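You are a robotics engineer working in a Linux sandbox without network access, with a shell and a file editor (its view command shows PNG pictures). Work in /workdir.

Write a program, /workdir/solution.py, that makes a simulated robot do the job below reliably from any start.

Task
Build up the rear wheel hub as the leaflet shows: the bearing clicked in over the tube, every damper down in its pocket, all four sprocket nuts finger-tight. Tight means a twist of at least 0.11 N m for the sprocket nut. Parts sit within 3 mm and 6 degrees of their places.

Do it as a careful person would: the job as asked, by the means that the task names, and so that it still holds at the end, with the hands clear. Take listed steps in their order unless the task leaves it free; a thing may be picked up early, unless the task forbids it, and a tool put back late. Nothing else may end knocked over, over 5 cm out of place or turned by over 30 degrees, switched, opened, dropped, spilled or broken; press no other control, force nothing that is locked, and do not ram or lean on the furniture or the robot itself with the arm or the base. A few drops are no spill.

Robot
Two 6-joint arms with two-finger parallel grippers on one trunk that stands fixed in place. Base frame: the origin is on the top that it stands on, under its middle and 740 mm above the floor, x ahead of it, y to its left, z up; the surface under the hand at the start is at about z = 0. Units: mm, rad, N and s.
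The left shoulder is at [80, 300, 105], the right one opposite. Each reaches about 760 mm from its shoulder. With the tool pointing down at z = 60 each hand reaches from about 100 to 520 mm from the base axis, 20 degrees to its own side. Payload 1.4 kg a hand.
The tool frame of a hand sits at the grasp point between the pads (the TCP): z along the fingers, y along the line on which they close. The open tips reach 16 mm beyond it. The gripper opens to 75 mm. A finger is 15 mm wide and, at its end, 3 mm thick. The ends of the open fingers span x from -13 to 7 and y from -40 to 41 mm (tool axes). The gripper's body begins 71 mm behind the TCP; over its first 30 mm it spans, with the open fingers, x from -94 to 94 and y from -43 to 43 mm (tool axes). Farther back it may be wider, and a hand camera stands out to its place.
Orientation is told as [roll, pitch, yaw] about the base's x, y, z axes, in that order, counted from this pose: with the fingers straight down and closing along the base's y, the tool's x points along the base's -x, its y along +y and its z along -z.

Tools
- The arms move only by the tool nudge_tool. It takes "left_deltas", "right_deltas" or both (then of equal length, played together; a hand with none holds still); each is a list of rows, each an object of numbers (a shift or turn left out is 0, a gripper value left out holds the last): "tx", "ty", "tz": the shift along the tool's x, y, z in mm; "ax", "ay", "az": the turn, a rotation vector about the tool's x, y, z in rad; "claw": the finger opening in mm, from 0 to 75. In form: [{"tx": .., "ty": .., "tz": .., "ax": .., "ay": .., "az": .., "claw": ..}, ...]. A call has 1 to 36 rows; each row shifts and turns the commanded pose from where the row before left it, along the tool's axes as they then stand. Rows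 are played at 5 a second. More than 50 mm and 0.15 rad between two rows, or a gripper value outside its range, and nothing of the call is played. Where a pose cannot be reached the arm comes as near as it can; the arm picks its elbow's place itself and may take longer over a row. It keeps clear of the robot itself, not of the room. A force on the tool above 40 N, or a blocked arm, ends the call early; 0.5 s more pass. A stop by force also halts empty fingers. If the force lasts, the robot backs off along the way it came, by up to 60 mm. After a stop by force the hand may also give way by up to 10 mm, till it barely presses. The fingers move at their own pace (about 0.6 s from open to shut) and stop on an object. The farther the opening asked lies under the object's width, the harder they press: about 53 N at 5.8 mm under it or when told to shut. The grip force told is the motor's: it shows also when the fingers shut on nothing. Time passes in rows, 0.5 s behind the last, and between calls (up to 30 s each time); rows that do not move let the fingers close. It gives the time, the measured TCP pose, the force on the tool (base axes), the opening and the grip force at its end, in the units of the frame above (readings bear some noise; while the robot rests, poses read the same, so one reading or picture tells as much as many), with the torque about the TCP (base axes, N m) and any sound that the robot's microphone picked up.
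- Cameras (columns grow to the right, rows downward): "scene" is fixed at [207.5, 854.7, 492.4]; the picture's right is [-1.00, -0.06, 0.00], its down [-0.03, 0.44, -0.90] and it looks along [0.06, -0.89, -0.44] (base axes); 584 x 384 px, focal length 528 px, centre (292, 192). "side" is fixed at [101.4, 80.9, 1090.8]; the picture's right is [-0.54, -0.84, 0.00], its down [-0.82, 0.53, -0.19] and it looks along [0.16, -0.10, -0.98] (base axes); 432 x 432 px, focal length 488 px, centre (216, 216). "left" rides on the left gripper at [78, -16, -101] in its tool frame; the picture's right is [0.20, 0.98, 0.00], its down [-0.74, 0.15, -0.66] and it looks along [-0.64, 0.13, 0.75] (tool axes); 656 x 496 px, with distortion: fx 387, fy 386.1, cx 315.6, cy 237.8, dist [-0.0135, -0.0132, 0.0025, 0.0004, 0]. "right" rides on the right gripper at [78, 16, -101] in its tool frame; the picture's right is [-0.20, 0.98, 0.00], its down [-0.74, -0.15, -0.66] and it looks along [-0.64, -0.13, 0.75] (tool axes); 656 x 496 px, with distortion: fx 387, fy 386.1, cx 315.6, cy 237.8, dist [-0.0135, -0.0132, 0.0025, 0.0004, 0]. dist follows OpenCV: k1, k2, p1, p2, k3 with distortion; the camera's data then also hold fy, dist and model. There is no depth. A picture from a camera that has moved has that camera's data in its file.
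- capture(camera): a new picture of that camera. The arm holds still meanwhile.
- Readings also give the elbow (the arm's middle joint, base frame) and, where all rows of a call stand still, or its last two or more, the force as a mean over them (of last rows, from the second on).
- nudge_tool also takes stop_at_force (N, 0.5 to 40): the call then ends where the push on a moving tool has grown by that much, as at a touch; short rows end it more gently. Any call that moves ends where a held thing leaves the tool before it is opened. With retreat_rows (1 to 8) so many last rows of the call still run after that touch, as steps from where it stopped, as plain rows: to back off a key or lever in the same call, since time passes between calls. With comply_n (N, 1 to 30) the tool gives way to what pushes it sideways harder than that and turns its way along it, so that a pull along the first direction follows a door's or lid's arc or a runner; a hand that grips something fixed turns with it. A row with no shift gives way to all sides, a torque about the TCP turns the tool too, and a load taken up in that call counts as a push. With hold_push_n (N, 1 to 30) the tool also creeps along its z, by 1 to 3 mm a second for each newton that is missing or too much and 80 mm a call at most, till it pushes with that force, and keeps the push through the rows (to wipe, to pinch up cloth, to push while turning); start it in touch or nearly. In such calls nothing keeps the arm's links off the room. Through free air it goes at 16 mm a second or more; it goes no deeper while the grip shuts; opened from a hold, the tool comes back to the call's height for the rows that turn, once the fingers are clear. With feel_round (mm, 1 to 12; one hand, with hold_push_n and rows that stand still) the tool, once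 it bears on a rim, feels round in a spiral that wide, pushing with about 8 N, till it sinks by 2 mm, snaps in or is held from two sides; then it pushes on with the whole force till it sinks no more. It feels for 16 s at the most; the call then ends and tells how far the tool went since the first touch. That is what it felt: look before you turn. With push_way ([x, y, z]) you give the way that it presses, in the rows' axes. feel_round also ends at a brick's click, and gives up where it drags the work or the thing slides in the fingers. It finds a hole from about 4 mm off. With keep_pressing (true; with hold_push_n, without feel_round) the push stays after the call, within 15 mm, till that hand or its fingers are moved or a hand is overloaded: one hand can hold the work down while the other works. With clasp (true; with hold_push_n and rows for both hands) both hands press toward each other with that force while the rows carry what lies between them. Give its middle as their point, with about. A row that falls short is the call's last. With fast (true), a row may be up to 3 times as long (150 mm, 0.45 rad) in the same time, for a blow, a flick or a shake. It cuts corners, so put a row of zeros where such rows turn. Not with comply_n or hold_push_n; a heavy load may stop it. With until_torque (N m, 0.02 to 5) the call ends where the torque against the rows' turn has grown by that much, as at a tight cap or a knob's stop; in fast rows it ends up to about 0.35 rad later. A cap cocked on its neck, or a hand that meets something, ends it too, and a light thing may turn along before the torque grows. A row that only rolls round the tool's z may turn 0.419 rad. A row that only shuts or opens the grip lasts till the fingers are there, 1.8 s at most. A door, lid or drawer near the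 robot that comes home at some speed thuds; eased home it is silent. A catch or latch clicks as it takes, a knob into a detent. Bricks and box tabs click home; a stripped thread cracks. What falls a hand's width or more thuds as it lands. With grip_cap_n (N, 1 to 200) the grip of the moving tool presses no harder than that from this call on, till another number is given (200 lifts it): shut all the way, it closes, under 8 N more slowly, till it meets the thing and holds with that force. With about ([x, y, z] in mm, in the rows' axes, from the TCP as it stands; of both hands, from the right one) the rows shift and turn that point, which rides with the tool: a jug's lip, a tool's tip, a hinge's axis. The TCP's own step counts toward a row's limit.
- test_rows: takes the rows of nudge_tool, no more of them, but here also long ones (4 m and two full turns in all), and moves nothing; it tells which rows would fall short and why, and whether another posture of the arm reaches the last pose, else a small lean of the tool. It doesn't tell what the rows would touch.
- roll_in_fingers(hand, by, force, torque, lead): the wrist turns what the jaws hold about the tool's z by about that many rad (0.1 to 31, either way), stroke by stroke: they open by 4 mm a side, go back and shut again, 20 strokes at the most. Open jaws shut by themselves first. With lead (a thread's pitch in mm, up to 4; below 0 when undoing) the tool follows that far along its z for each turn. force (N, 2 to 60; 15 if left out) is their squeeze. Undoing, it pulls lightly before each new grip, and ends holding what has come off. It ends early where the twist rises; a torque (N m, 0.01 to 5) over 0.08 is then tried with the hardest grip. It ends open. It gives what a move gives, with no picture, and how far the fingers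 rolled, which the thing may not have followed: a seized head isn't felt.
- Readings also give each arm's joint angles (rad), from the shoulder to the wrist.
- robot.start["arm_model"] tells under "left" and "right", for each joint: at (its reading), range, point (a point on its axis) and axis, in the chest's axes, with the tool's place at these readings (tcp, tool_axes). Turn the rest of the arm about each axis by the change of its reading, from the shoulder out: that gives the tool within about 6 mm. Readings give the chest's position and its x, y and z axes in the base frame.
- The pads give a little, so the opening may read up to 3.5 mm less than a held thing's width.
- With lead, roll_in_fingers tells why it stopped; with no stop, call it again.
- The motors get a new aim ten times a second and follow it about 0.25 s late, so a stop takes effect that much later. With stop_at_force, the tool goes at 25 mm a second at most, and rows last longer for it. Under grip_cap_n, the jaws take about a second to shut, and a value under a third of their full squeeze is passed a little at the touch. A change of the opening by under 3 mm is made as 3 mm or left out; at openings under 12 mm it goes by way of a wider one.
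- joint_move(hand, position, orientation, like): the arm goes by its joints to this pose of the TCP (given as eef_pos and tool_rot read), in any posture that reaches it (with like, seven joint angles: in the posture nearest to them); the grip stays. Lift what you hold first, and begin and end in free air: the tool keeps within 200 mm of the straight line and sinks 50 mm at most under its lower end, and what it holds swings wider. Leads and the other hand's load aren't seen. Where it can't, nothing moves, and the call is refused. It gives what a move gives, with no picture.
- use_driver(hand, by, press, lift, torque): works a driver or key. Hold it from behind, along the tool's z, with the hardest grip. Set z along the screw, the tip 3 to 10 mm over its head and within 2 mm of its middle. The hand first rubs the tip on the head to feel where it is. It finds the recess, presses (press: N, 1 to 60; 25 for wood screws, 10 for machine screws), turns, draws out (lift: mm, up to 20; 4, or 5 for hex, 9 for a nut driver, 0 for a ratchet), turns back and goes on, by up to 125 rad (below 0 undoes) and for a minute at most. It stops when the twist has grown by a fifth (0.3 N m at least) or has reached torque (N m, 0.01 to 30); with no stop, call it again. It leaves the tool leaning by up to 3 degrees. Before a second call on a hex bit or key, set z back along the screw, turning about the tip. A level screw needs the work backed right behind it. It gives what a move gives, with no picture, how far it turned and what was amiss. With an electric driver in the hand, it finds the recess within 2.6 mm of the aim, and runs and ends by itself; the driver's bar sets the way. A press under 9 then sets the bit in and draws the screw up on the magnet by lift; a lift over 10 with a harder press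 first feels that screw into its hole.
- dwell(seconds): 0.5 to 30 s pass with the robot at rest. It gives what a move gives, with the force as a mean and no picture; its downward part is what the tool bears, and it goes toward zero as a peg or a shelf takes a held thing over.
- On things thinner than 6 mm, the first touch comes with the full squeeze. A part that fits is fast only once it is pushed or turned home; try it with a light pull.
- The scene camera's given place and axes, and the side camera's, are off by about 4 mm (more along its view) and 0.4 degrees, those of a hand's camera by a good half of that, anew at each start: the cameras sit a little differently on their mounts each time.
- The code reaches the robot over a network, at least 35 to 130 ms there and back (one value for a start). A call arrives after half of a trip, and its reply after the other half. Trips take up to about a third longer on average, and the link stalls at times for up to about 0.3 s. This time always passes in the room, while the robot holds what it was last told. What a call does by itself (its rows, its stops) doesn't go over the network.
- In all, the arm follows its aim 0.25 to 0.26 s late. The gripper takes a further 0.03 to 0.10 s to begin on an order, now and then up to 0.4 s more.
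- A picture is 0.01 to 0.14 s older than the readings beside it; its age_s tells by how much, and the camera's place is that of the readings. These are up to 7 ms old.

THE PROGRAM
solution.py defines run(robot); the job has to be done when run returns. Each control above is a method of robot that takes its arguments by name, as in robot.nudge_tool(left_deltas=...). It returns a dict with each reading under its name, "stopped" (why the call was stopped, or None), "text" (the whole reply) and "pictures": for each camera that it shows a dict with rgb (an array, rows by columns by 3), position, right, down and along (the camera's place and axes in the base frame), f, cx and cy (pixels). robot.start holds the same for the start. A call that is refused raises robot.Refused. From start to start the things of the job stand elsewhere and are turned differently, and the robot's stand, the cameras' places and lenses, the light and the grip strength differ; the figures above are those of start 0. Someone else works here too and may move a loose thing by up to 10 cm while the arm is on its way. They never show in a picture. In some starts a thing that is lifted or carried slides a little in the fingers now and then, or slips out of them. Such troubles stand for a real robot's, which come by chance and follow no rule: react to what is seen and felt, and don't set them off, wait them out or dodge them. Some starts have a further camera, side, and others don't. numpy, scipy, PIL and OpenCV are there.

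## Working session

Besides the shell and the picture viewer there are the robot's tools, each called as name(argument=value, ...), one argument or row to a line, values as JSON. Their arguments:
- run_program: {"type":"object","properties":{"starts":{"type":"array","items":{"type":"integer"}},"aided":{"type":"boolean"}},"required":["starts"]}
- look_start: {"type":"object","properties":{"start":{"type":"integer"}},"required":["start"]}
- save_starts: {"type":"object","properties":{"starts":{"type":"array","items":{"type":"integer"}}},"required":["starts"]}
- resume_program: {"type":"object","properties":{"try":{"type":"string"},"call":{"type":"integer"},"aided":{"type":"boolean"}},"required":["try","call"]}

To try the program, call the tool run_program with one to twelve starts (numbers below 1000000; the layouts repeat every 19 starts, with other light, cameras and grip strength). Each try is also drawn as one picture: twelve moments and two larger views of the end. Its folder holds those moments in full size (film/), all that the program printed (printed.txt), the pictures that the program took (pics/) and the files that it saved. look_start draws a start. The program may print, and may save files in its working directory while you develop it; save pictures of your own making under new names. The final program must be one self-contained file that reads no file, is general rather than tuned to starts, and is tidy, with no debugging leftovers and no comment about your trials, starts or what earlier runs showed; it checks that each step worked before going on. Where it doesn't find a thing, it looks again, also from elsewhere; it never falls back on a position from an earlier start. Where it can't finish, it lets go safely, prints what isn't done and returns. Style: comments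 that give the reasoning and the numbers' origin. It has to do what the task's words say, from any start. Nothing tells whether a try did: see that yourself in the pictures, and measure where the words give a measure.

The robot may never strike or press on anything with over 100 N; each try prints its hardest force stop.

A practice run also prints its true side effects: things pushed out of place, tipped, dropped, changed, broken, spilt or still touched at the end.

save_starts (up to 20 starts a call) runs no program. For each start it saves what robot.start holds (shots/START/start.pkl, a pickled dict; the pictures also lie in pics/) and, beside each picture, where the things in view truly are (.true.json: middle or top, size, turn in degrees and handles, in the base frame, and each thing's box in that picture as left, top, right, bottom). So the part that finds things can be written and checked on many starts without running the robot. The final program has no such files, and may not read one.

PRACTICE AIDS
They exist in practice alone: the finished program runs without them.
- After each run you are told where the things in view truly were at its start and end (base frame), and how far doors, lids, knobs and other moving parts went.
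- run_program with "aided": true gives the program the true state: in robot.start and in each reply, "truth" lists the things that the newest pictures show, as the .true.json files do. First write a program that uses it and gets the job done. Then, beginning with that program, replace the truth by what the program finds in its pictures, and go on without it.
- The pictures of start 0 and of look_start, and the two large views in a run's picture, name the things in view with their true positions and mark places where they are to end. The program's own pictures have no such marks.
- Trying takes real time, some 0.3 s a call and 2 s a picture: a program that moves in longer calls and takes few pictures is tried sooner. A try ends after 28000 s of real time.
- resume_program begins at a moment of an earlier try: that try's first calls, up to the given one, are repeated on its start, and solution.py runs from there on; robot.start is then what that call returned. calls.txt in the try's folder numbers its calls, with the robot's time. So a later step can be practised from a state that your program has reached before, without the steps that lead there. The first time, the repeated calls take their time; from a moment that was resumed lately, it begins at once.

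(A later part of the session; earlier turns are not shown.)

```bash
cd /workdir && ls -la . src dev && wc -l src/*.py && cat build.py
```

```text
.:
total 176
drwxr-xr-x  9 agent agent  4096 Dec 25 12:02 .
drwxr-xr-x 22 root  root   4096 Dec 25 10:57 ..
-rw-r--r--  1 agent agent  3410 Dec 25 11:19 ba1.py
-rw-r--r--  1 agent agent  2679 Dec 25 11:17 ba2.py
-rw-r--r--  1 agent agent  1534 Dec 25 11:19 ba3.py
-rw-r--r--  1 agent agent  1575 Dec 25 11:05 base0.py
-rw-r--r--  1 agent agent  3821 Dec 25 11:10 base1.py
-rw-r--r--  1 agent agent   379 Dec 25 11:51 build.py
drwxr-xr-x  2 agent agent  4096 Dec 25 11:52 dev
-rw-r--r--  1 agent agent  3995 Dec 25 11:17 ef.py
-rw-r--r--  1 agent agent   669 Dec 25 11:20 em.py
-rw-r--r--  1 agent agent  1697 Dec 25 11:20 em2.py
-rw-r--r--  1 agent agent  5836 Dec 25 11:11 exp_cal.py
-rw-r--r--  1 agent agent  1121 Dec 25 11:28 fg.py
-rw-r--r--  1 agent agent  2055 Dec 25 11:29 fg2.py
-rw-r--r--  1 agent agent  1568 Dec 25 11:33 fg3.py
-rw-r--r--  1 agent agent  5137 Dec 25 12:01 lib.py
-rw-r--r--  1 agent agent   829 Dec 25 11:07 mont.py
drwxr-xr-x  2 agent agent  4096 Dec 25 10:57 pics
drwxr-xr-x 19 agent agent  4096 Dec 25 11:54 runs
-rw-r--r--  1 agent agent  2123 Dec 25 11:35 sh1.py
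-rw-r--r--  1 agent agent  1769 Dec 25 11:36 sh2.py
drwxr-xr-x 21 agent agent  4096 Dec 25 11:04 shots
-rw-r--r--  1 agent agent 38556 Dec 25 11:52 solution.py
drwxr-xr-x  2 agent agent  4096 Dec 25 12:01 src
drwxr-xr-x  3 agent agent  4096 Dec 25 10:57 start0
-rw-r--r--  1 agent agent  2163 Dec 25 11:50 sv.py
-rw-r--r--  1 agent agent   167 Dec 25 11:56 t1.py
-rw-r--r--  1 agent agent   815 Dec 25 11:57 t2.py
-rw-r--r--  1 agent agent   951 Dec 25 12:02 t3.py
-rw-r--r--  1 agent agent   852 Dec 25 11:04 tr.py
drwxr-xr-x  2 agent agent  4096 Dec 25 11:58 v

dev:
total 16
drwxr-xr-x 2 agent agent 4096 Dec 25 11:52 .
drwxr-xr-x 9 agent agent 4096 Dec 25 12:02 ..
-rw-r--r-- 1 agent agent  773 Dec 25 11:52 collect.py
-rw-r--r-- 1 agent agent 1317 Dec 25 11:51 record.py

src:
total 68
drwxr-xr-x 2 agent agent  4096 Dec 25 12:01 .
drwxr-xr-x 9 agent agent  4096 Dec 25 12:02 ..
-rw-r--r-- 1 agent agent  4890 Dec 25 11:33 10_frames.py
-rw-r--r-- 1 agent agent 13220 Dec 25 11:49 20_vision.py
-rw-r--r-- 1 agent agent  8035 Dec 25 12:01 30_things.py
-rw-r--r-- 1 agent agent 10350 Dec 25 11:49 40_arm.py
-rw-r--r-- 1 agent agent  7114 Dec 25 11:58 50_landmarks.py
-rw-r--r-- 1 agent agent  6810 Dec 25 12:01 55_parts.py
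  130 src/10_frames.py
  254 src/20_vision.py
  166 src/30_things.py
  211 src/40_arm.py
  142 src/50_landmarks.py
  123 src/55_parts.py
 1026 total
import glob,sys,re
parts=[open(f).read().rstrip('\n') for f in sorted(glob.glob('/workdir/src/[0-9]*.py'))]
s='\n\n\n'.join(parts)+'\n'
if 'final' in sys.argv:
    s=re.sub(r'(?m)^ *note\(.*\)\n','',s)
else:
    for f in sys.argv[1:]: s+='\n\n'+open(f).read()
    s+=open('/workdir/dev/record.py').read()
open('/workdir/solution.py','w').write(s)
compile(s,'solution.py','exec')
```

```bash
cd /workdir && cat src/00*.py src/10_frames.py src/20_vision.py
```

```text
import cv2
import numpy as np
from scipy.spatial import ConvexHull
from scipy.spatial.transform import Rotation

X, Y, Z = np.eye(3)
DEG = np.pi / 180


# ---------------------------------------------------------------- poses
# A pose is a 4 x 4 matrix in mm. All of these also take stacks of them.

def shift(x=0.0, y=0.0, z=0.0):
    x, y, z = np.broadcast_arrays(x, y, z)
    pose = np.zeros(x.shape + (4, 4)) + np.eye(4)
    pose[..., :3, 3] = np.stack([x, y, z], -1)
    return pose


def turn(axis, angle=1.0):
    """The turn by the rotation vector axis * angle."""
    vector = np.asarray(axis, float) * np.asarray(angle, float)[..., None]
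    pose = np.zeros(vector.shape[:-1] + (4, 4)) + np.eye(4)
    pose[..., :3, :3] = Rotation.from_rotvec(vector.reshape(-1, 3)).as_matrix().reshape(vector.shape + (3,))
    return pose


def inverse(pose):
    back = np.zeros_like(pose) + np.eye(4)
    back[..., :3, :3] = np.swapaxes(pose[..., :3, :3], -1, -2)
    back[..., :3, 3] = -np.einsum("...ij,...i->...j", pose[..., :3, :3], pose[..., :3, 3])
    return back


def apply(pose, points):
    points = np.asarray(points, float)
    if pose.ndim == 2:
        return points @ pose[:3, :3].T + pose[:3, 3]
    return points @ np.swapaxes(pose[..., :3, :3], -1, -2) + pose[..., None, :3, 3]


def place(pose):
    return pose[..., :3, 3]


def rotvec(pose):
    matrices = pose[..., :3, :3]
    return Rotation.from_matrix(matrices.reshape(-1, 3, 3)).as_rotvec().reshape(matrices.shape[:-1])


def moved(pose, step):
    """The pose turned about its own origin by step[:3] and shifted by step[3:], both in world axes."""
    result = turn(step[:3]) @ pose
    result[:3, 3] = place(pose) + step[3:]
    return result


def difference(pose, other):
    """The step that moves other to pose."""
    return np.concatenate([rotvec(pose @ inverse(other)), place(pose) - place(other)], -1)


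def unit(vectors):
    return vectors / (np.linalg.norm(vectors, axis=-1, keepdims=True) + 1e-12)


def tilt_of(pose):
    return np.arccos(np.clip(pose[..., 2, 2], -1, 1))


def yaw_of(pose):
    return np.arctan2(pose[..., 1, 0] - pose[..., 0, 1], pose[..., 0, 0] + pose[..., 1, 1])


def wrap(angle, period=2 * np.pi):
    return (angle + period / 2) % period - period / 2


# ---------------------------------------------------------------- kinematics
# Lengths and limits are those of robot.start["arm_model"]. Six angles serve both arms:
# base yaw, shoulder, elbow, wrist pitch, wrist sway (0 = straight) and roll.

UPPER_ARM, FOREARM, FOREARM_BEND, WRIST_LINK = 264.0, 252.24, 0.2402, 74.1
SHOULDER_OUT, WRIST_TO_TCP = 20.0, np.array([44.0, 0.0, 166.2])
LOWER = np.array([-2.58, -1.535, 0.42, -1.535, -1.535, -2.059])  # the elbow is kept from stretching out
UPPER = np.array([2.58, 2.059, 3.054, 1.535, 1.535, 2.059])
TOOL_DOWN = np.diag([-1.0, 1.0, -1.0, 1.0])


def arm_base(side):
    return np.array([60.0, 300.0 * side, 105.0])


def arm_points(side, q):
    """The shoulder, the elbow, the wrist's pitch joint and the wrist's middle."""
    upper, fore, wrist = q[..., 1], q[..., 1] + q[..., 2] - FOREARM_BEND, q[..., 1:4].sum(-1)
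    angles = np.stack([0 * upper + np.pi / 2, upper, fore, wrist], -1)
    lengths = np.array([SHOULDER_OUT, UPPER_ARM, FOREARM, WRIST_LINK])
    out, up = np.cumsum(lengths * np.sin(angles), -1), np.cumsum(lengths * np.cos(angles), -1)
    return arm_base(side) + np.stack([out * np.cos(q[..., :1]), out * np.sin(q[..., :1]), up], -1)


def forward(side, q):
    pose = turn(Z, q[..., 0]) @ turn(Y, q[..., 1:4].sum(-1) - np.pi) @ turn(X, q[..., 4]) @ turn(Z, q[..., 5])
    pose = pose @ TOOL_DOWN
    pose[..., :3, 3] = arm_points(side, q)[..., 3, :] + pose[..., :3, :3] @ WRIST_TO_TCP
    return pose


def backward(side, pose):
    """The joint angles for a tool pose. Out of reach the elbow comes out stretched, which LOWER rules out."""
    wrist = place(pose) - pose[..., :3, :3] @ WRIST_TO_TCP - arm_base(side)
    yaw = np.arctan2(wrist[..., 1], wrist[..., 0])
    rest = turn(Z, -yaw) @ pose @ TOOL_DOWN
    sway = -np.arcsin(np.clip(rest[..., 1, 2], -1, 1))
    pitch = np.arctan2(rest[..., 0, 2], rest[..., 2, 2]) + np.pi
    roll = np.arctan2(rest[..., 1, 0], rest[..., 1, 1])
    out = np.hypot(wrist[..., 0], wrist[..., 1]) - SHOULDER_OUT - WRIST_LINK * np.sin(pitch)
    up = wrist[..., 2] - WRIST_LINK * np.cos(pitch)
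    bend = np.arccos(np.clip((out ** 2 + up ** 2 - UPPER_ARM ** 2 - FOREARM ** 2) / (2 * UPPER_ARM * FOREARM), -1, 1))
    shoulder = np.arctan2(out, up) - np.arctan2(FOREARM * np.sin(bend), UPPER_ARM + FOREARM * np.cos(bend))
    elbow = bend + FOREARM_BEND
    return np.stack([yaw, shoulder, elbow, pitch - shoulder - elbow, sway, roll], -1)


def joint_room(q):
    """How far the nearest joint is from its limit, in rad; below zero the pose can't be reached."""
    return np.minimum(q - LOWER, UPPER - q).min(-1)


# ---------------------------------------------------------------- solids and edges

class Solid:
    """A convex solid, held as the planes of its corners' hull."""

    def __init__(self, corners):
        self.corners = np.asarray(corners, float)
        planes = np.unique(ConvexHull(self.corners).equations.round(4), axis=0)
        self.normals, self.offsets = planes[:, :3], planes[:, 3]
        self.middle = (self.corners.min(0) + self.corners.max(0)) / 2
        self.radius = np.linalg.norm(self.corners - self.middle, axis=1).max()

    def distance(self, points):
        """Signed, and too small rather than too large near the solid's edges."""
        return (points @ self.normals.T + self.offsets).max(-1)

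    def crossed(self, eye, points, grown=0.0, beyond=False):
        """Whether the sight line to each point (or on beyond it) passes through the solid."""
        start = self.normals @ eye + self.offsets - grown
        rate = (points - eye) @ self.normals.T
        along = -start / np.where(np.abs(rate) < 1e-9, 1e-9, rate)
        enters = np.where(rate < 0, along, 0).max(-1)
        leaves = np.where(rate >= 0, along, np.inf).min(-1)
        return enters < (leaves if beyond else np.minimum(leaves, 1))


def covers(solids, eye, points, grown=0.0, beyond=False):
    hit = np.zeros(points.shape[:-1], bool)
    for solid in solids:
        hit |= solid.crossed(eye, points, grown, beyond)
    return hit


def ring_points(radius, z, count, phase=0.0):
    angles = phase + np.arange(count) * 2 * np.pi / count
    return np.stack([radius * np.cos(angles), radius * np.sin(angles), np.full(count, float(z))], 1)


def drum(radius, bottom, top, sides=20, centre=(0, 0)):
    return Solid(np.vstack([ring_points(radius, bottom, sides), ring_points(radius, top, sides)]) + [*centre[:2], 0])


def block(low, high):
    return Solid([[x, y, z] for x in (low[0], high[0]) for y in (low[1], high[1]) for z in (low[2], high[2])])


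# An edge is an array of samples: point (3), tangent (3), and the way to its brighter side (3, or zeros).

def circle(radius, z, count, brighter=0, centre=(0, 0)):
    """brighter: +1 if the outside is brighter, -1 if the inside is."""
    out = ring_points(1.0, 0, count, np.pi / count)
    return np.hstack([radius * out + [*centre[:2], z], np.cross(Z, out), brighter * out])


def line(start, end, count, brighter=(0, 0, 0)):
    start, end = np.asarray(start, float), np.asarray(end, float)
    points = start + (end - start) * ((np.arange(count) + 0.5) / count)[:, None]
    return np.hstack([points, np.tile([*unit(end - start), *brighter], (count, 1))])


def outline(corners, spacing, closed=True):
    ends = list(corners[1:]) + ([corners[0]] if closed else [])
    return np.vstack([line(a, b, max(1, round(np.linalg.norm(np.subtract(b, a)) / spacing)))
                      for a, b in zip(corners, ends)])


def carried(pose, edges):
    return np.hstack([apply(pose, edges[:, :3]), edges[:, 3:6] @ pose[:3, :3].T, edges[:, 6:] @ pose[:3, :3].T])


def fourfold(edges, phase=0.0):
    return np.vstack([carried(turn(Z, phase + k * np.pi / 2), edges) for k in range(4)])


class Shape:
    """What a thing looks like, in its own frame: its edges, and the solids that hide some of them.

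    flank: radius, bottom and top of a round side, whose outline depends on the eye.
    dark:  the thing is black, so that only its outline shows, and that as a step up in brightness.
    inner: edges of a dark thing that show none the less.
    """

    def __init__(self, edges, solids=(), flank=None, dark=False, inner=()):
        self.edges, self.solids, self.flank, self.dark = np.vstack(edges), list(solids), flank, dark
        self.inner = np.vstack(inner) if len(inner) else np.zeros((0, 9))

    def seen_from(self, eye):
        edges = self.edges
        if self.flank and np.hypot(*eye[:2]) > 1.5 * self.flank[0]:
            radius, bottom, top = self.flank
            bearing, half = np.arctan2(eye[1], eye[0]), np.arccos(radius / np.hypot(*eye[:2]))
            feet = [radius * np.array([np.cos(a), np.sin(a)]) for a in (bearing - half, bearing + half)]
            count = int((top - bottom) / 2 * np.hypot(*eye[:2]) / np.linalg.norm(eye)) + 1
            edges = np.vstack([edges] + [line([*foot, bottom], [*foot, top], count) for foot in feet])
        if self.dark:
            across = unit(np.cross(edges[:, 3:6], edges[:, :3] - eye))
            left, right = (covers(self.solids, eye, edges[:, :3] + way * across, beyond=True) for way in (0.35, -0.35))
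            edges = np.hstack([edges[:, :6], across * np.where(left, -1, 1)[:, None]])[left != right]
            return np.vstack([edges, self.inner[~covers(self.solids, eye, self.inner[:, :3], -0.15)]])
        return edges[~covers(self.solids, eye, edges[:, :3], -0.15)]


# ---------------------------------------------------------------- pictures

def camera_pose(picture):
    pose = shift(*picture["position"])
    pose[:3, :3] = Rotation.from_matrix(np.array([picture[k] for k in ("right", "down", "along")]).T).as_matrix()
    return pose


class View:
    """A picture, the pose of its camera, and what is known to stand in the way: (solids, pose) pairs."""

    def __init__(self, picture, pose, screens=()):
        self.rgb, self.pose, self.screens = picture["rgb"], pose, list(screens)
        self.focal = np.array([picture["f"], picture.get("fy", picture["f"])])
        self.centre = np.array([picture["cx"], picture["cy"]])
        self.distortion = np.array(picture.get("dist", np.zeros(5)), float)
        # The square root evens out the contrast of edges in light and in shade.
        self.tone = cv2.GaussianBlur(np.sqrt(self.rgb.astype(np.float32) / 255 + 0.01), (0, 0), 0.8)
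        self.slopes = [cv2.Sobel(self.tone, -1, *order) / 8 for order in ((1, 0), (0, 1))]
        self.faint = max(0.006, 2.5 * float(np.median(np.linalg.norm(self.slopes[0][::4, ::4], axis=2))))

    def pixels(self, points):
        local = apply(inverse(self.pose), points)
        x, y = np.moveaxis(np.clip(local[..., :2] / np.maximum(local[..., 2:], 1), -1.6, 1.6), -1, 0)
        k1, k2, p1, p2, k3 = self.distortion
        r2 = x * x + y * y
        radial = 1 + r2 * (k1 + r2 * (k2 + r2 * k3))
        bent = [x * radial + 2 * p1 * x * y + p2 * (r2 + 2 * x * x), y * radial + p1 * (r2 + 2 * y * y) + 2 * p2 * x * y]
        return np.stack(bent, -1) * self.focal + self.centre

    def rays(self, pixels):
        matrix = np.array([[self.focal[0], 0, self.centre[0]], [0, self.focal[1], self.centre[1]], [0, 0, 1]])
        flat = cv2.undistortPoints(np.asarray(pixels, float).reshape(-1, 1, 2), matrix, self.distortion)[:, 0]
        return np.c_[flat, np.ones(len(flat))] @ self.pose[:3, :3].T

    def on_level(self, pixels, z):
        rays = self.rays(pixels)
        return place(self.pose) + rays * ((z - self.pose[2, 3]) / np.minimum(rays[:, 2], -1e-3))[:, None]

    def framed(self, pixels):
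        # The gripper's body fills the picture's lowest fifth.
        height, width = self.rgb.shape[:2]
        return (pixels > 3).all(-1) & (pixels[..., 0] < width - 4) & (pixels[..., 1] < 0.77 * height)

    def shows(self, points, grown=0.8, beyond=False):
        eye = place(self.pose)
        clear = self.framed(self.pixels(points)) & ((points - eye) @ self.pose[:3, 2] > 30)
        for solids, pose in self.screens:
            back = inverse(pose)
            clear &= ~covers(solids, apply(back, eye), apply(back, points), grown, beyond)
        return clear

    def sample(self, image, pixels):
        rows = pixels.reshape(-1, pixels.shape[-2], 2).astype(np.float32)
        return cv2.remap(image, rows, None, cv2.INTER_LINEAR).reshape(*pixels.shape[:-1], -1)

    def edges_of(self, shape, pose):
        """The shape's edge samples that this view should show, in the shape's frame."""
        edges = shape.seen_from(apply(inverse(pose), place(self.pose)))
        return edges[self.shows(apply(pose, edges[:, :3]))]

    def trace(self, edges):
        """Pixels, normals and polarity (1: brighter along the normal, 0: not known) of edge samples."""
        pixels = self.pixels(edges[:, :3])
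        normals = unit(self.pixels(edges[:, :3] + 0.1 * edges[:, 3:6]) - pixels)[:, ::-1] * [-1, 1]
        side = ((self.pixels(edges[:, :3] + 0.1 * edges[:, 6:]) - pixels) * normals).sum(1)
        return pixels, normals * np.where(side < 0, -1, 1)[:, None], np.abs(side) > 1e-6

    def contrast(self, pixels, normals, polar):
        """The slope of the picture across each edge sample at several pixels: (samples, pixels)."""
        slope = sum(self.sample(self.slopes[k], pixels) * normals[:, None, k:k + 1] for k in (0, 1))
        return np.linalg.norm(slope, axis=2) * (~polar[:, None] | (slope.sum(2) > 0))

    def match(self, edges, reach):
        """Seeks each sample's edge along its normal: (found pixels, normals, whether found)."""
        pixels, normals, polar = self.trace(edges)
        steps = np.arange(-reach - 1, reach + 1.01, 0.5)
        slope = self.contrast(pixels[:, None] + normals[:, None] * steps[:, None], normals, polar)
        peaks = (slope[:, 1:-1] >= slope[:, :-2]) & (slope[:, 1:-1] > slope[:, 2:])
        merit = np.sqrt(slope[:, 1:-1]) * peaks * np.exp(-(steps[1:-1] / reach) ** 2)
        best, rows = merit.argmax(1) + 1, np.arange(len(edges))
        before, top, after = (slope[rows, best + k] for k in (-1, 0, 1))
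        offset = steps[best] + 0.25 * (before - after) / np.minimum(before - 2 * top + after, -1e-9)
        return pixels + normals * offset[:, None], normals, (merit.max(1) > 0) & (top > self.faint)

    def slide(self, edges, reach, stride=1.0):
        """Slides the edges' picture over the view: (best mean contrast from 0 to 1, its shift in pixels)."""
        pixels, normals, polar = self.trace(edges)
        steps = np.arange(-reach, reach + 0.01, stride)
        shifts = np.stack(np.meshgrid(steps, steps), -1).reshape(-1, 2)
        slope = self.contrast(pixels[:, None] + shifts, normals, polar)
        merit = (slope / (slope + 3 * self.faint)).mean(0)
        return merit.max(), shifts[merit.argmax()]


class Fit:
    """A shape's pose refined until its edges lie on those of one or more views.

    spread: how far the pose may lie from expected, as a 6 x 6 covariance or as six deviations
    (turns about, then shifts along the world's axes). reaches: the search width of each round, in pixels.
    Afterwards share is the part of the expected edge samples that were found within a pixel.
    """

    def __init__(self, shape, pose, views, spread, reaches=(5, 3, 2, 2), expected=None):
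        spread = np.asarray(spread, float)
        prior = np.linalg.inv(spread) if spread.ndim == 2 else np.diag(spread ** -2.0)
        expected = pose if expected is None else expected
        self.shape, self.pose, self.share, self.count, self.information = shape, pose, 0.0, 0, np.zeros((6, 6))
        for reach in reaches:
            matches, wanted = [], 0
            for view in views:
                edges = view.edges_of(shape, self.pose)
                wanted += len(edges)
                if len(edges):
                    pixels, normals, found = view.match(carried(self.pose, edges), reach)
                    matches.append((view, edges[found, :3], pixels[found], normals[found]))
            if sum(len(match[1]) for match in matches) < 6:
                self.share, self.count = 0.0, 0
                return
            for _ in range(3):
                errors, rates = map(np.concatenate, zip(*(self.linearised(*match) for match in matches)))
                # Cauchy weights. Neighbouring samples err alike, so each counts as good to 1 px only.
                weights = 1 / (1 + (errors / max(0.5, reach / 4)) ** 2)
                self.information = rates.T @ (rates * weights[:, None])
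                pull = rates.T @ (weights * errors) + prior @ difference(self.pose, expected)
                self.pose = moved(self.pose, -np.linalg.solve(self.information + prior, pull))
            self.count = float(np.exp(-errors ** 2).sum())
            self.share = self.count / wanted

    def linearised(self, view, points, pixels, normals):
        points = apply(self.pose, points)
        local = apply(inverse(view.pose), points)
        gain = normals * view.focal / local[:, 2:]
        rate = np.c_[gain, -(gain * local[:, :2]).sum(1) / local[:, 2]] @ view.pose[:3, :3].T
        return ((view.pixels(points) - pixels) * normals).sum(1), np.c_[np.cross(points - place(self.pose), rate), rate]


def slid(shape, pose, view, reach, stride=1.0, level=True):
    """The pose shifted to where the shape's edges suit the view best: (merit, pose).

    It is shifted along its own level, or else square to the line of sight.
    """
    edges = carried(pose, view.edges_of(shape, pose))
    if len(edges) < 8:
        return 0.0, pose
    merit, by = view.slide(edges, reach, stride)
    middle, eye = edges[:, :3].mean(0), place(view.pose)
    pixel = view.pixels(middle) + by
    there = view.on_level(pixel, middle[2])[0] if level else eye + unit(view.rays(pixel)[0]) * np.linalg.norm(middle - eye)
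    return merit, shift(*(there - middle)) @ pose

cat: 'src/00*.py': No such file or directory
```

```bash
cd /workdir && cat src/30_things.py src/40_arm.py
```

```text
# ---------------------------------------------------------------- the hand's form
# In the tool frame, measured in pictures of the fingers. Each finger is a fin: its front edge (on the
# camera's side) is straight, its back slants away toward -x.

TIP = 16.0
OPEN = 75.0
FINGER_FRONT = 7.0
FINGER_Z = np.array([16.0, 11.0, 0.0, -15.0, -30.0, -45.0, -55.0, -62.0])
FINGER_BACK = np.array([-6.0, -9.8, -18.8, -29.3, -40.2, -62.0, -88.0, -94.0])
FINGER_THICK = np.array([2.7, 3.2, 5.1, 8.8, 15.0, 21.4, 26.0, 28.0])


def finger_slice(z, spacing=1e3):
    """Points on the inner and outer face of the +y finger, shut."""
    back, thick = (np.interp(-z, -FINGER_Z, values) for values in (FINGER_BACK, FINGER_THICK))
    xs = np.linspace(back, FINGER_FRONT, int((FINGER_FRONT - back) / spacing) + 2)
    return [[x, y, z] for x in xs for y in (0, thick)]


def both_fingers(points, opening):
    points = np.add(points, [0, opening / 2, 0])
    return [points, points * [1, -1, 1]]


def finger_solids(opening):
    pieces = [sum((finger_slice(z) for z in levels), []) for levels in (FINGER_Z[:3], FINGER_Z[2:5], FINGER_Z[4:])]
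    return [Solid(points) for piece in pieces for points in both_fingers(piece, opening)]


FINGER_POINTS = sum((finger_slice(z, 5 + (TIP - z) / 5) for z in (16, 12, 7, 1, -6, -15, -25, -36, -47, -60)), [])


def hand_points(side, opening):
    """Points on the fingers, the gripper's body and the camera, for telling how near they come to things."""
    body = [[x, y, z] for x in np.linspace(-94, 5, 4) for y in (-43, 0, 43) for z in (-66, -101)]
    camera = [[x, y - 16 * side, z] for x, z in ((62, -108), (86, -86), (106, -110), (84, -132)) for y in (-19, 19)]
    return np.vstack(both_fingers(FINGER_POINTS, opening) + [body, camera, [[40, 0, -112]]])


def finger_shape():
    """The outline of the open fingers as their own camera sees it."""
    edges = []
    for way in (-1, 1):
        back = [[x, way * OPEN / 2, z] for x, z in ((-10.7, 9.8), (-19.75, -1.2), (-30.1, -16.2), (-41.05, -31.2))]
        front = [[6.55, way * (OPEN / 2 + y), z]
                 for y, z in ((2.96, 10.8), (4.76, 0.8), (6.84, -11.2), (13.81, -28.2), (21.41, -46.2))]
        edges += [line(a, b, 8, (-1, 0, 1)) for a, b in zip(back, back[1:])]
        edges += [line(a, b, 8, (0, way, 0)) for a, b in zip(front, front[1:])]
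        edges.append(line([5.5, way * (OPEN / 2 + 0.6), TIP], [5.5, way * (OPEN / 2 + 1.4), TIP], 4, Z))
    return Shape(edges)


# ---------------------------------------------------------------- the things
# Sizes in mm, measured in hand camera pictures. Each origin lies in the middle of the underside, but a
# damper's lies on the hub's axis, with its pocket along x.

BOARD_TOP, MAT_TOP = 12.0, 14.0
BOARD_HALF = np.array([135.0, 370.0])
HUB_HEIGHT, BOSS_TOP, SEAT_FLOOR = 70.0, 66.0, 56.3
CARRIER_DISC, CARRIER_BOSS, STUD_TOP, STUD_CIRCLE = 23.15, 35.0, 41.35, 45.0
STUDS = ring_points(STUD_CIRCLE, 0, 4, 45 * DEG)


class Kind:
    """A kind of thing.

    bulk:  the room that it takes.
    folds: how often it looks the same in a full turn about its z (0: it is round).
    """

    def __init__(self, name, shape, bulk, folds=0):
        self.name, self.shape, self.bulk, self.folds = name, shape, bulk, folds
        self.points = np.vstack([solid.corners for solid in bulk])
        self.middle = (self.points.min(0) + self.points.max(0)) / 2
        self.height = self.points[:, 2].max()


def board_kind():
    corners = [[x * BOARD_HALF[0], y * BOARD_HALF[1], BOARD_TOP] for x, y in ((1, 1), (-1, 1), (-1, -1), (1, -1))]
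    return Kind("board", Shape([outline(corners, 12)]), [block([*-BOARD_HALF, 0], [*BOARD_HALF, BOARD_TOP])], 2)


def hub_kind():
    rib = np.vstack([line([26, y, 68.7], [55, y, 68.7], 7) for y in (-1.6, 1.6)])
    edges = [circle(62.0, HUB_HEIGHT, 64), circle(57.1, HUB_HEIGHT, 64), circle(22.74, BOSS_TOP, 32),
             circle(18.87, BOSS_TOP, 28), circle(9.9, SEAT_FLOOR, 14), fourfold(rib, 45 * DEG)]
    return Kind("hub", Shape(edges), [drum(62, 0, HUB_HEIGHT, 32), drum(73, 0, 50, 32)], 4)


def carrier_kind():
    studs = [drum(4, CARRIER_DISC, STUD_TOP, 8, at) for at in STUDS]
    boss = drum(23.5, CARRIER_DISC, CARRIER_BOSS)
    edges = [circle(59.3, CARRIER_DISC, 64), circle(23.46, CARRIER_BOSS, 32), circle(17.74, CARRIER_BOSS + 0.2, 32, 1),
             circle(11.4, CARRIER_BOSS + 0.2, 12)] + [circle(2.95, STUD_TOP, 8, centre=at) for at in STUDS]
    bulk = [drum(60, 0, CARRIER_DISC, 32), drum(25, CARRIER_DISC, CARRIER_BOSS)] + studs
    return Kind("carrier", Shape(edges, [boss] + studs), bulk, 4)


def sprocket_kind():
    holes = [circle(11.7, 6, 20, centre=at) for at in ring_points(48.1, 0, 4)] + [circle(4.25, 6, 10, centre=at) for at in STUDS]
    return Kind("sprocket", Shape([circle(25.25, 6, 40)] + holes), [drum(74.5, 0, 6, 32)], 4)


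def sleeve_solid(radius, chamfer, height):
    levels = ((radius - 0.6 * chamfer, 0), (radius, chamfer), (radius, height - chamfer), (radius - 0.6 * chamfer, height))
    return Solid(np.vstack([ring_points(r, z, 32) for r, z in levels]))


def tube_kind():
    edges = [circle(r, z, count, brighter) for z in (0, 44) for r, count, brighter in ((9.2, 28, 0), (6.15, 22, 1))]
    return Kind("tube", Shape(edges, [sleeve_solid(9.45, 0.5, 44)], flank=(9.5, 1, 43)), [drum(9.5, 0, 44, 12)])


def collar_kind():
    edges = [circle(r, z, 32) for r, z in ((10.36, 0), (10.85, 0.85), (10.85, 23.15), (10.36, 24))]
    bores = [circle(6.15, z, 20, 1) for z in (0, 24)]
    shape = Shape(edges, [sleeve_solid(10.85, 0.85, 24)], flank=(10.85, 1, 23), dark=True, inner=bores)
    return Kind("collar", shape, [drum(11, 0, 24, 12)])


def bearing_kind():
    rings = ((18.2, 40, 0), (15.34, 36, 0), (9.06, 24, 0), (6.05, 20, 1))
    edges = [circle(r, z, count, brighter) for z in (0, 12) for r, count, brighter in rings]
    return Kind("bearing", Shape(edges, [drum(18.2, 0, 12, 32)]), [drum(18.5, 0, 12, 16)])


def nut_kind():
    top, foot = ring_points(7.37, 12.8, 6), ring_points(7.37, 1.2, 6)
    edges = [outline(list(top), 1.9), circle(4.15, 12.8, 20, 1), circle(4.15, 0, 20, 1), circle(8.5, 1.2, 24), circle(8.5, 0, 24)]
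    solids = [Solid(np.vstack([top, foot])), drum(8.5, 0, 1.2, 16)]
    return Kind("nut", Shape(edges + [line(a, b, 4) for a, b in zip(top, foot)], solids), solids, 6)


def damper_kind():
    """Two rubber blocks, chamfered above and below, and a thin web between their undersides."""

    def level(corners, radius, z):
        inner, end, outer, slot = corners
        arc = np.linspace(np.arctan2(outer[1], outer[0]), np.arctan2(slot[1], slot[0]), 5)
        return np.array([[*inner, z], [*end, z]] + [[radius * np.cos(a), radius * np.sin(a), z] for a in arc])

    wide = ((23.1, 6.0), (20.76, 16.2), (41.5, 37.0), (55.3, 6.0))
    narrow = ((25.0, 7.6), (23.1, 16.6), (41.4, 35.0), (53.6, 7.6))
    levels = np.array([level(narrow, 54.2, 0), level(wide, 55.6, 3.8), level(wide, 55.6, 16.85), level(narrow, 54.2, 20)])
    edges, inner, solids = [], [], []
    for corners in (levels, levels * [1, -1, 1]):
        rims = [[line(a, b, n) for a, b, n in zip(ring, np.roll(ring, -1, 0), (4, 10, 3, 3, 3, 3, 10))] for ring in corners]
        edges += sum(rims, []) + [line(corners[k, i], corners[k + 1, i], n) for i in (0, 1, 2, 6) for k, n in enumerate((2, 5, 2))]
        inner += rims[3]
        solids.append(Solid(corners.reshape(-1, 3)))
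    edges += [line([x, -5, z], [x, 5, z], 5) for x in (27.45, 49.4) for z in (0, 2.45)]
    solids.append(block([27.45, -8, 0], [49.4, 8, 2.45]))
    return Kind("damper", Shape(edges, solids, dark=True, inner=inner), solids, 1)


BOARD, HUB, CARRIER, SPROCKET = board_kind(), hub_kind(), carrier_kind(), sprocket_kind()
TUBE, COLLAR, BEARING, NUT, DAMPER = tube_kind(), collar_kind(), bearing_kind(), nut_kind(), damper_kind()


class Thing:
    def __init__(self, kind, pose):
        self.kind, self.pose = kind, pose

    @property
    def middle(self):
        return apply(self.pose, self.kind.middle)
# ---------------------------------------------------------------- the arms
# The readings are some degrees and up to 20 mm off. An arm's errors are modelled as a shift and a turn of
# its base, an offset in each joint, sag under the links' weight, and a shift and a turn of the camera.
# All poses outside this class are true ones, in a frame in which the table is level at z = 0.

ERROR_SPREAD = np.repeat([0.02, 15.0, 0.05, 0.02, 0.006, 2.5], [3, 3, 6, 3, 3, 3])
ROW_SHIFT, ROW_TURN = 40.0, 0.14  # nudge_tool allows 50 mm and 0.15 rad in a row


class Blocked(Exception):
    """A move ended before its goal."""


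def step_pose(step):
    return moved(np.eye(4), step)


def weight_moments(q):
    """What the shoulder, the elbow and the wrist bear, in kg m, from rough guesses of the links' masses."""
    wrist = 0.016 + 0.16 * np.sin(q[..., 1:4].sum(-1))
    elbow = wrist + 0.4 * np.sin(q[..., 1] + q[..., 2] - FOREARM_BEND)
    return np.stack([elbow + 0.74 * np.sin(q[..., 1]), elbow, wrist], -1)


class Arm:
    def __init__(self, robot, name):
        self.robot, self.name, self.side = robot, name, 1 if name == "left" else -1
        self.take(robot.start)
        self.aim, self.trim, self.goal = self.told, np.zeros(6), self.joints
        self.mount = inverse(self.told) @ camera_pose(robot.start["pictures"][name])
        self.fingers = inverse(self.mount)  # the tool's pose in the camera's frame
        self.errors = np.zeros(len(ERROR_SPREAD))
        self.held, self.hold = None, None  # the thing in the fingers, and its pose in the tool's frame

    def take(self, reply):
        self.reply = reply
        self.told = shift(*reply[self.name + "_eef_pos"])
        self.told[:3, :3] = Rotation.from_euler("xyz", reply[self.name + "_tool_rot"]).as_matrix() @ TOOL_DOWN[:3, :3]
        self.joints = backward(self.side, self.told)
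        self.opening = reply[self.name + "_gripper_width"]

    # ---- the model

    def footing(self, errors):
        return shift(*arm_base(self.side)) @ step_pose(errors[:6]) @ shift(*-arm_base(self.side))

    @staticmethod
    def slack(q, errors):
        slack = np.zeros_like(q) + errors[6:12]
        slack[..., 1:4] += errors[12:15] * weight_moments(q)
        return slack

    def camera_at(self, q, errors=None):
        errors = self.errors if errors is None else errors
        return self.footing(errors) @ forward(self.side, q + self.slack(q, errors)) @ step_pose(errors[15:]) @ self.mount

    def tool_at(self, q):
        return self.camera_at(q) @ self.fingers

    def joints_for(self, tool):
        hand = step_pose(self.errors[15:]) @ self.mount @ self.fingers
        true = q = backward(self.side, inverse(self.footing(self.errors)) @ tool @ inverse(hand))
        for _ in range(3):
            q = true - self.slack(q, self.errors)
        # A stretched elbow stands for "out of reach", whatever its offset.
        q[..., 2] = np.where(true[..., 2] < LOWER[2] - 0.05, true[..., 2], q[..., 2])
        return q

    @property
    def tool(self):
        return self.tool_at(self.joints)

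    @property
    def wanted(self):
        """The tool pose that the last move was meant to end in."""
        return self.tool_at(self.goal)

    # ---- moving

    def rows_to(self, path):
        poses = np.array([self.aim] + [moved(pose, self.trim) for pose in forward(self.side, path)])
        steps = inverse(poses[:-1]) @ poses[1:]
        values = np.c_[place(steps), rotvec(steps)].tolist()
        return [dict(zip(("tx", "ty", "tz", "ax", "ay", "az"), row)) for row in values], poses[1:]

    def filled(self, corners, step=ROW_SHIFT):
        """Joint angles from the present goal through the corners, a row apart."""
        path = [self.goal]
        for corner in corners:
            fine = np.linspace(path[-1], corner, 61)
            moves = difference(forward(self.side, fine[1:]), forward(self.side, fine[:-1]))
            size = np.maximum(np.linalg.norm(moves[:, :3], axis=1) / ROW_TURN, np.linalg.norm(moves[:, 3:], axis=1) / step)
            along = np.r_[0, np.cumsum(size + 1e-9)]
            marks = np.linspace(0, along[-1], int(along[-1]) + 2)[1:]
            path += list(np.stack([np.interp(marks, along, joint) for joint in fine.T], 1))
        return np.array(path[1:])

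    def play(self, path, claws=None, **options):
        """Plays one row for each set of joint angles. claws maps row numbers to openings."""
        rows, poses = self.rows_to(path)
        for number, claw in (claws or {}).items():
            rows[number]["claw"] = float(np.clip(claw, 0, OPEN))
        for first in range(0, len(rows), 36):
            self.take(self.robot.nudge_tool(**{self.name + "_deltas": rows[first:first + 36]}, **options))
            last = min(first + 36, len(rows)) - 1
            self.aim, self.goal = poses[last], path[last]
            if self.reply["stopped"] or "out of reach" in self.reply["text"]:
                self.anchor()
                raise Blocked(self.reply["stopped"] or "the %s hand can't get there" % self.name)

    def anchor(self):
        """After a stop, the robot's command lies about where the tool is."""
        self.aim, self.trim, self.goal = self.told, np.zeros(6), self.joints

    def can_play(self, path):
        """Asks the robot, which knows its own body better than the room's model does."""
        rows = self.rows_to(path)[0]
        return "every row is in reach" in self.robot.test_rows(**{self.name + "_deltas": rows})["text"]

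    def line(self, tool, step=15.0):
        """Joint angles along the straight way from the wanted pose to another."""
        start = self.wanted
        move = difference(tool, start)
        count = int(max(np.linalg.norm(move[:3]) / (0.9 * ROW_TURN), np.linalg.norm(move[3:]) / step)) + 1
        return self.joints_for(np.array([moved(start, move * (k + 1) / count) for k in range(count)]))

    def glide(self, tool, step=15.0, **options):
        self.play(self.line(tool, step), **options)

    def set_claw(self, opening, **options):
        self.play(np.array([self.goal] * 2), {0: opening}, **options)

    def settle(self, within=0.45):
        """Trims the command until the tool is where it is wanted. The joints stick by up to a millimetre."""
        for _ in range(4):
            error = difference(forward(self.side, self.goal), self.told)
            if np.linalg.norm(error[3:5]) < within and abs(error[5]) < 2 * within:
                return
            self.trim = self.trim + 0.7 * error
            self.play(self.goal[None])

    def look(self):
        picture = self.robot.capture(camera=self.name)["pictures"][self.name]
        self.told = camera_pose(picture) @ inverse(self.mount)
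        self.joints = backward(self.side, self.told)
        return HandView(self, picture)


class HandView(View):
    def __init__(self, arm, picture):
        super().__init__(picture, None)
        self.arm, self.joints, self.finger_solids = arm, arm.joints, finger_solids(arm.opening)
        self.behind([])

    def behind(self, things):
        """Brings the camera's pose up to date, and counts the fingers and these things as in the way."""
        self.pose = self.arm.camera_at(self.joints)
        self.tool = self.pose @ self.arm.fingers
        self.screens = [(self.finger_solids, self.tool)] + [(thing.kind.bulk, thing.pose) for thing in things]
        return self


class Calibration:
    """Both arms' errors, from sightings of things that stand level at a known height."""

    def __init__(self, arms):
        self.arms, self.sightings = arms, []

    def add(self, view, landmark, fit, blur=1.0):
        # What the model leaves unexplained: about 0.1 degrees and 0.4 mm at the tool, times blur.
        lever = np.eye(6)
        lever[3:, :3] = np.cross(np.eye(3), place(fit.pose) - place(view.tool)).T
        noise = lever @ np.diag(np.repeat([0.1 * DEG * blur, 0.4 * blur], 3) ** 2) @ lever.T
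        weight = np.linalg.solve(np.eye(6) + fit.information @ noise, fit.information)
        root = np.linalg.cholesky((weight + weight.T) / 2 + 1e-8 * np.eye(6)).T
        self.sightings.append((view.arm, view.joints, landmark, inverse(view.pose) @ fit.pose, root))

    def solve(self):
        """Also shifts and turns the landmarks on their levels. Returns each sighting's misfit."""
        arms, joints, marks, seen, roots = zip(*self.sightings)
        joints, seen, roots = np.array(joints), np.array(seen), np.array(roots)
        landmarks, count = list(dict.fromkeys(marks)), len(ERROR_SPREAD)
        which, starts = np.array([landmarks.index(mark) for mark in marks]), np.array([mark.pose for mark in landmarks])
        owned = [np.array([owner is arm for owner in arms]) for arm in self.arms]
        spread = np.r_[ERROR_SPREAD, ERROR_SPREAD, np.tile([50.0, 50.0, 0.5], len(landmarks))]

        def landmark_poses(values):
            x, y, yaw = values[2 * count:].reshape(-1, 3).T
            return shift(x, y) @ starts @ turn(Z, yaw)

        def misfits(values):
            cameras = np.zeros_like(seen)
            for k, (arm, own) in enumerate(zip(self.arms, owned)):
                if own.any():
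                    cameras[own] = arm.camera_at(joints[own], values[k * count:(k + 1) * count])
            return np.einsum("nij,nj->ni", roots, difference(cameras @ seen, landmark_poses(values)[which]))

        values = np.r_[self.arms[0].errors, self.arms[1].errors, np.zeros(3 * len(landmarks))]
        for _ in range(6):
            errors = misfits(values)
            rates = np.stack([(misfits(values + 1e-3 * step) - errors) / 1e-3 for step in np.diag(spread)], -1)
            # Cauchy weights, so that a false sighting or a thing that was moved does no harm.
            sizes = (errors ** 2).sum(1)
            weights = 1 / np.sqrt(1 + sizes / max(12.0, np.median(sizes)))
            rates, errors = (rates * weights[:, None, None]).reshape(-1, len(values)), (errors * weights[:, None]).ravel()
            values -= spread * np.linalg.solve(rates.T @ rates + np.eye(len(values)), rates.T @ errors + values / spread)
        for k, arm in enumerate(self.arms):
            arm.errors = values[k * count:(k + 1) * count]
        for landmark, pose in zip(landmarks, landmark_poses(values)):
            landmark.pose = pose
        return np.linalg.norm(misfits(values), axis=1)
```

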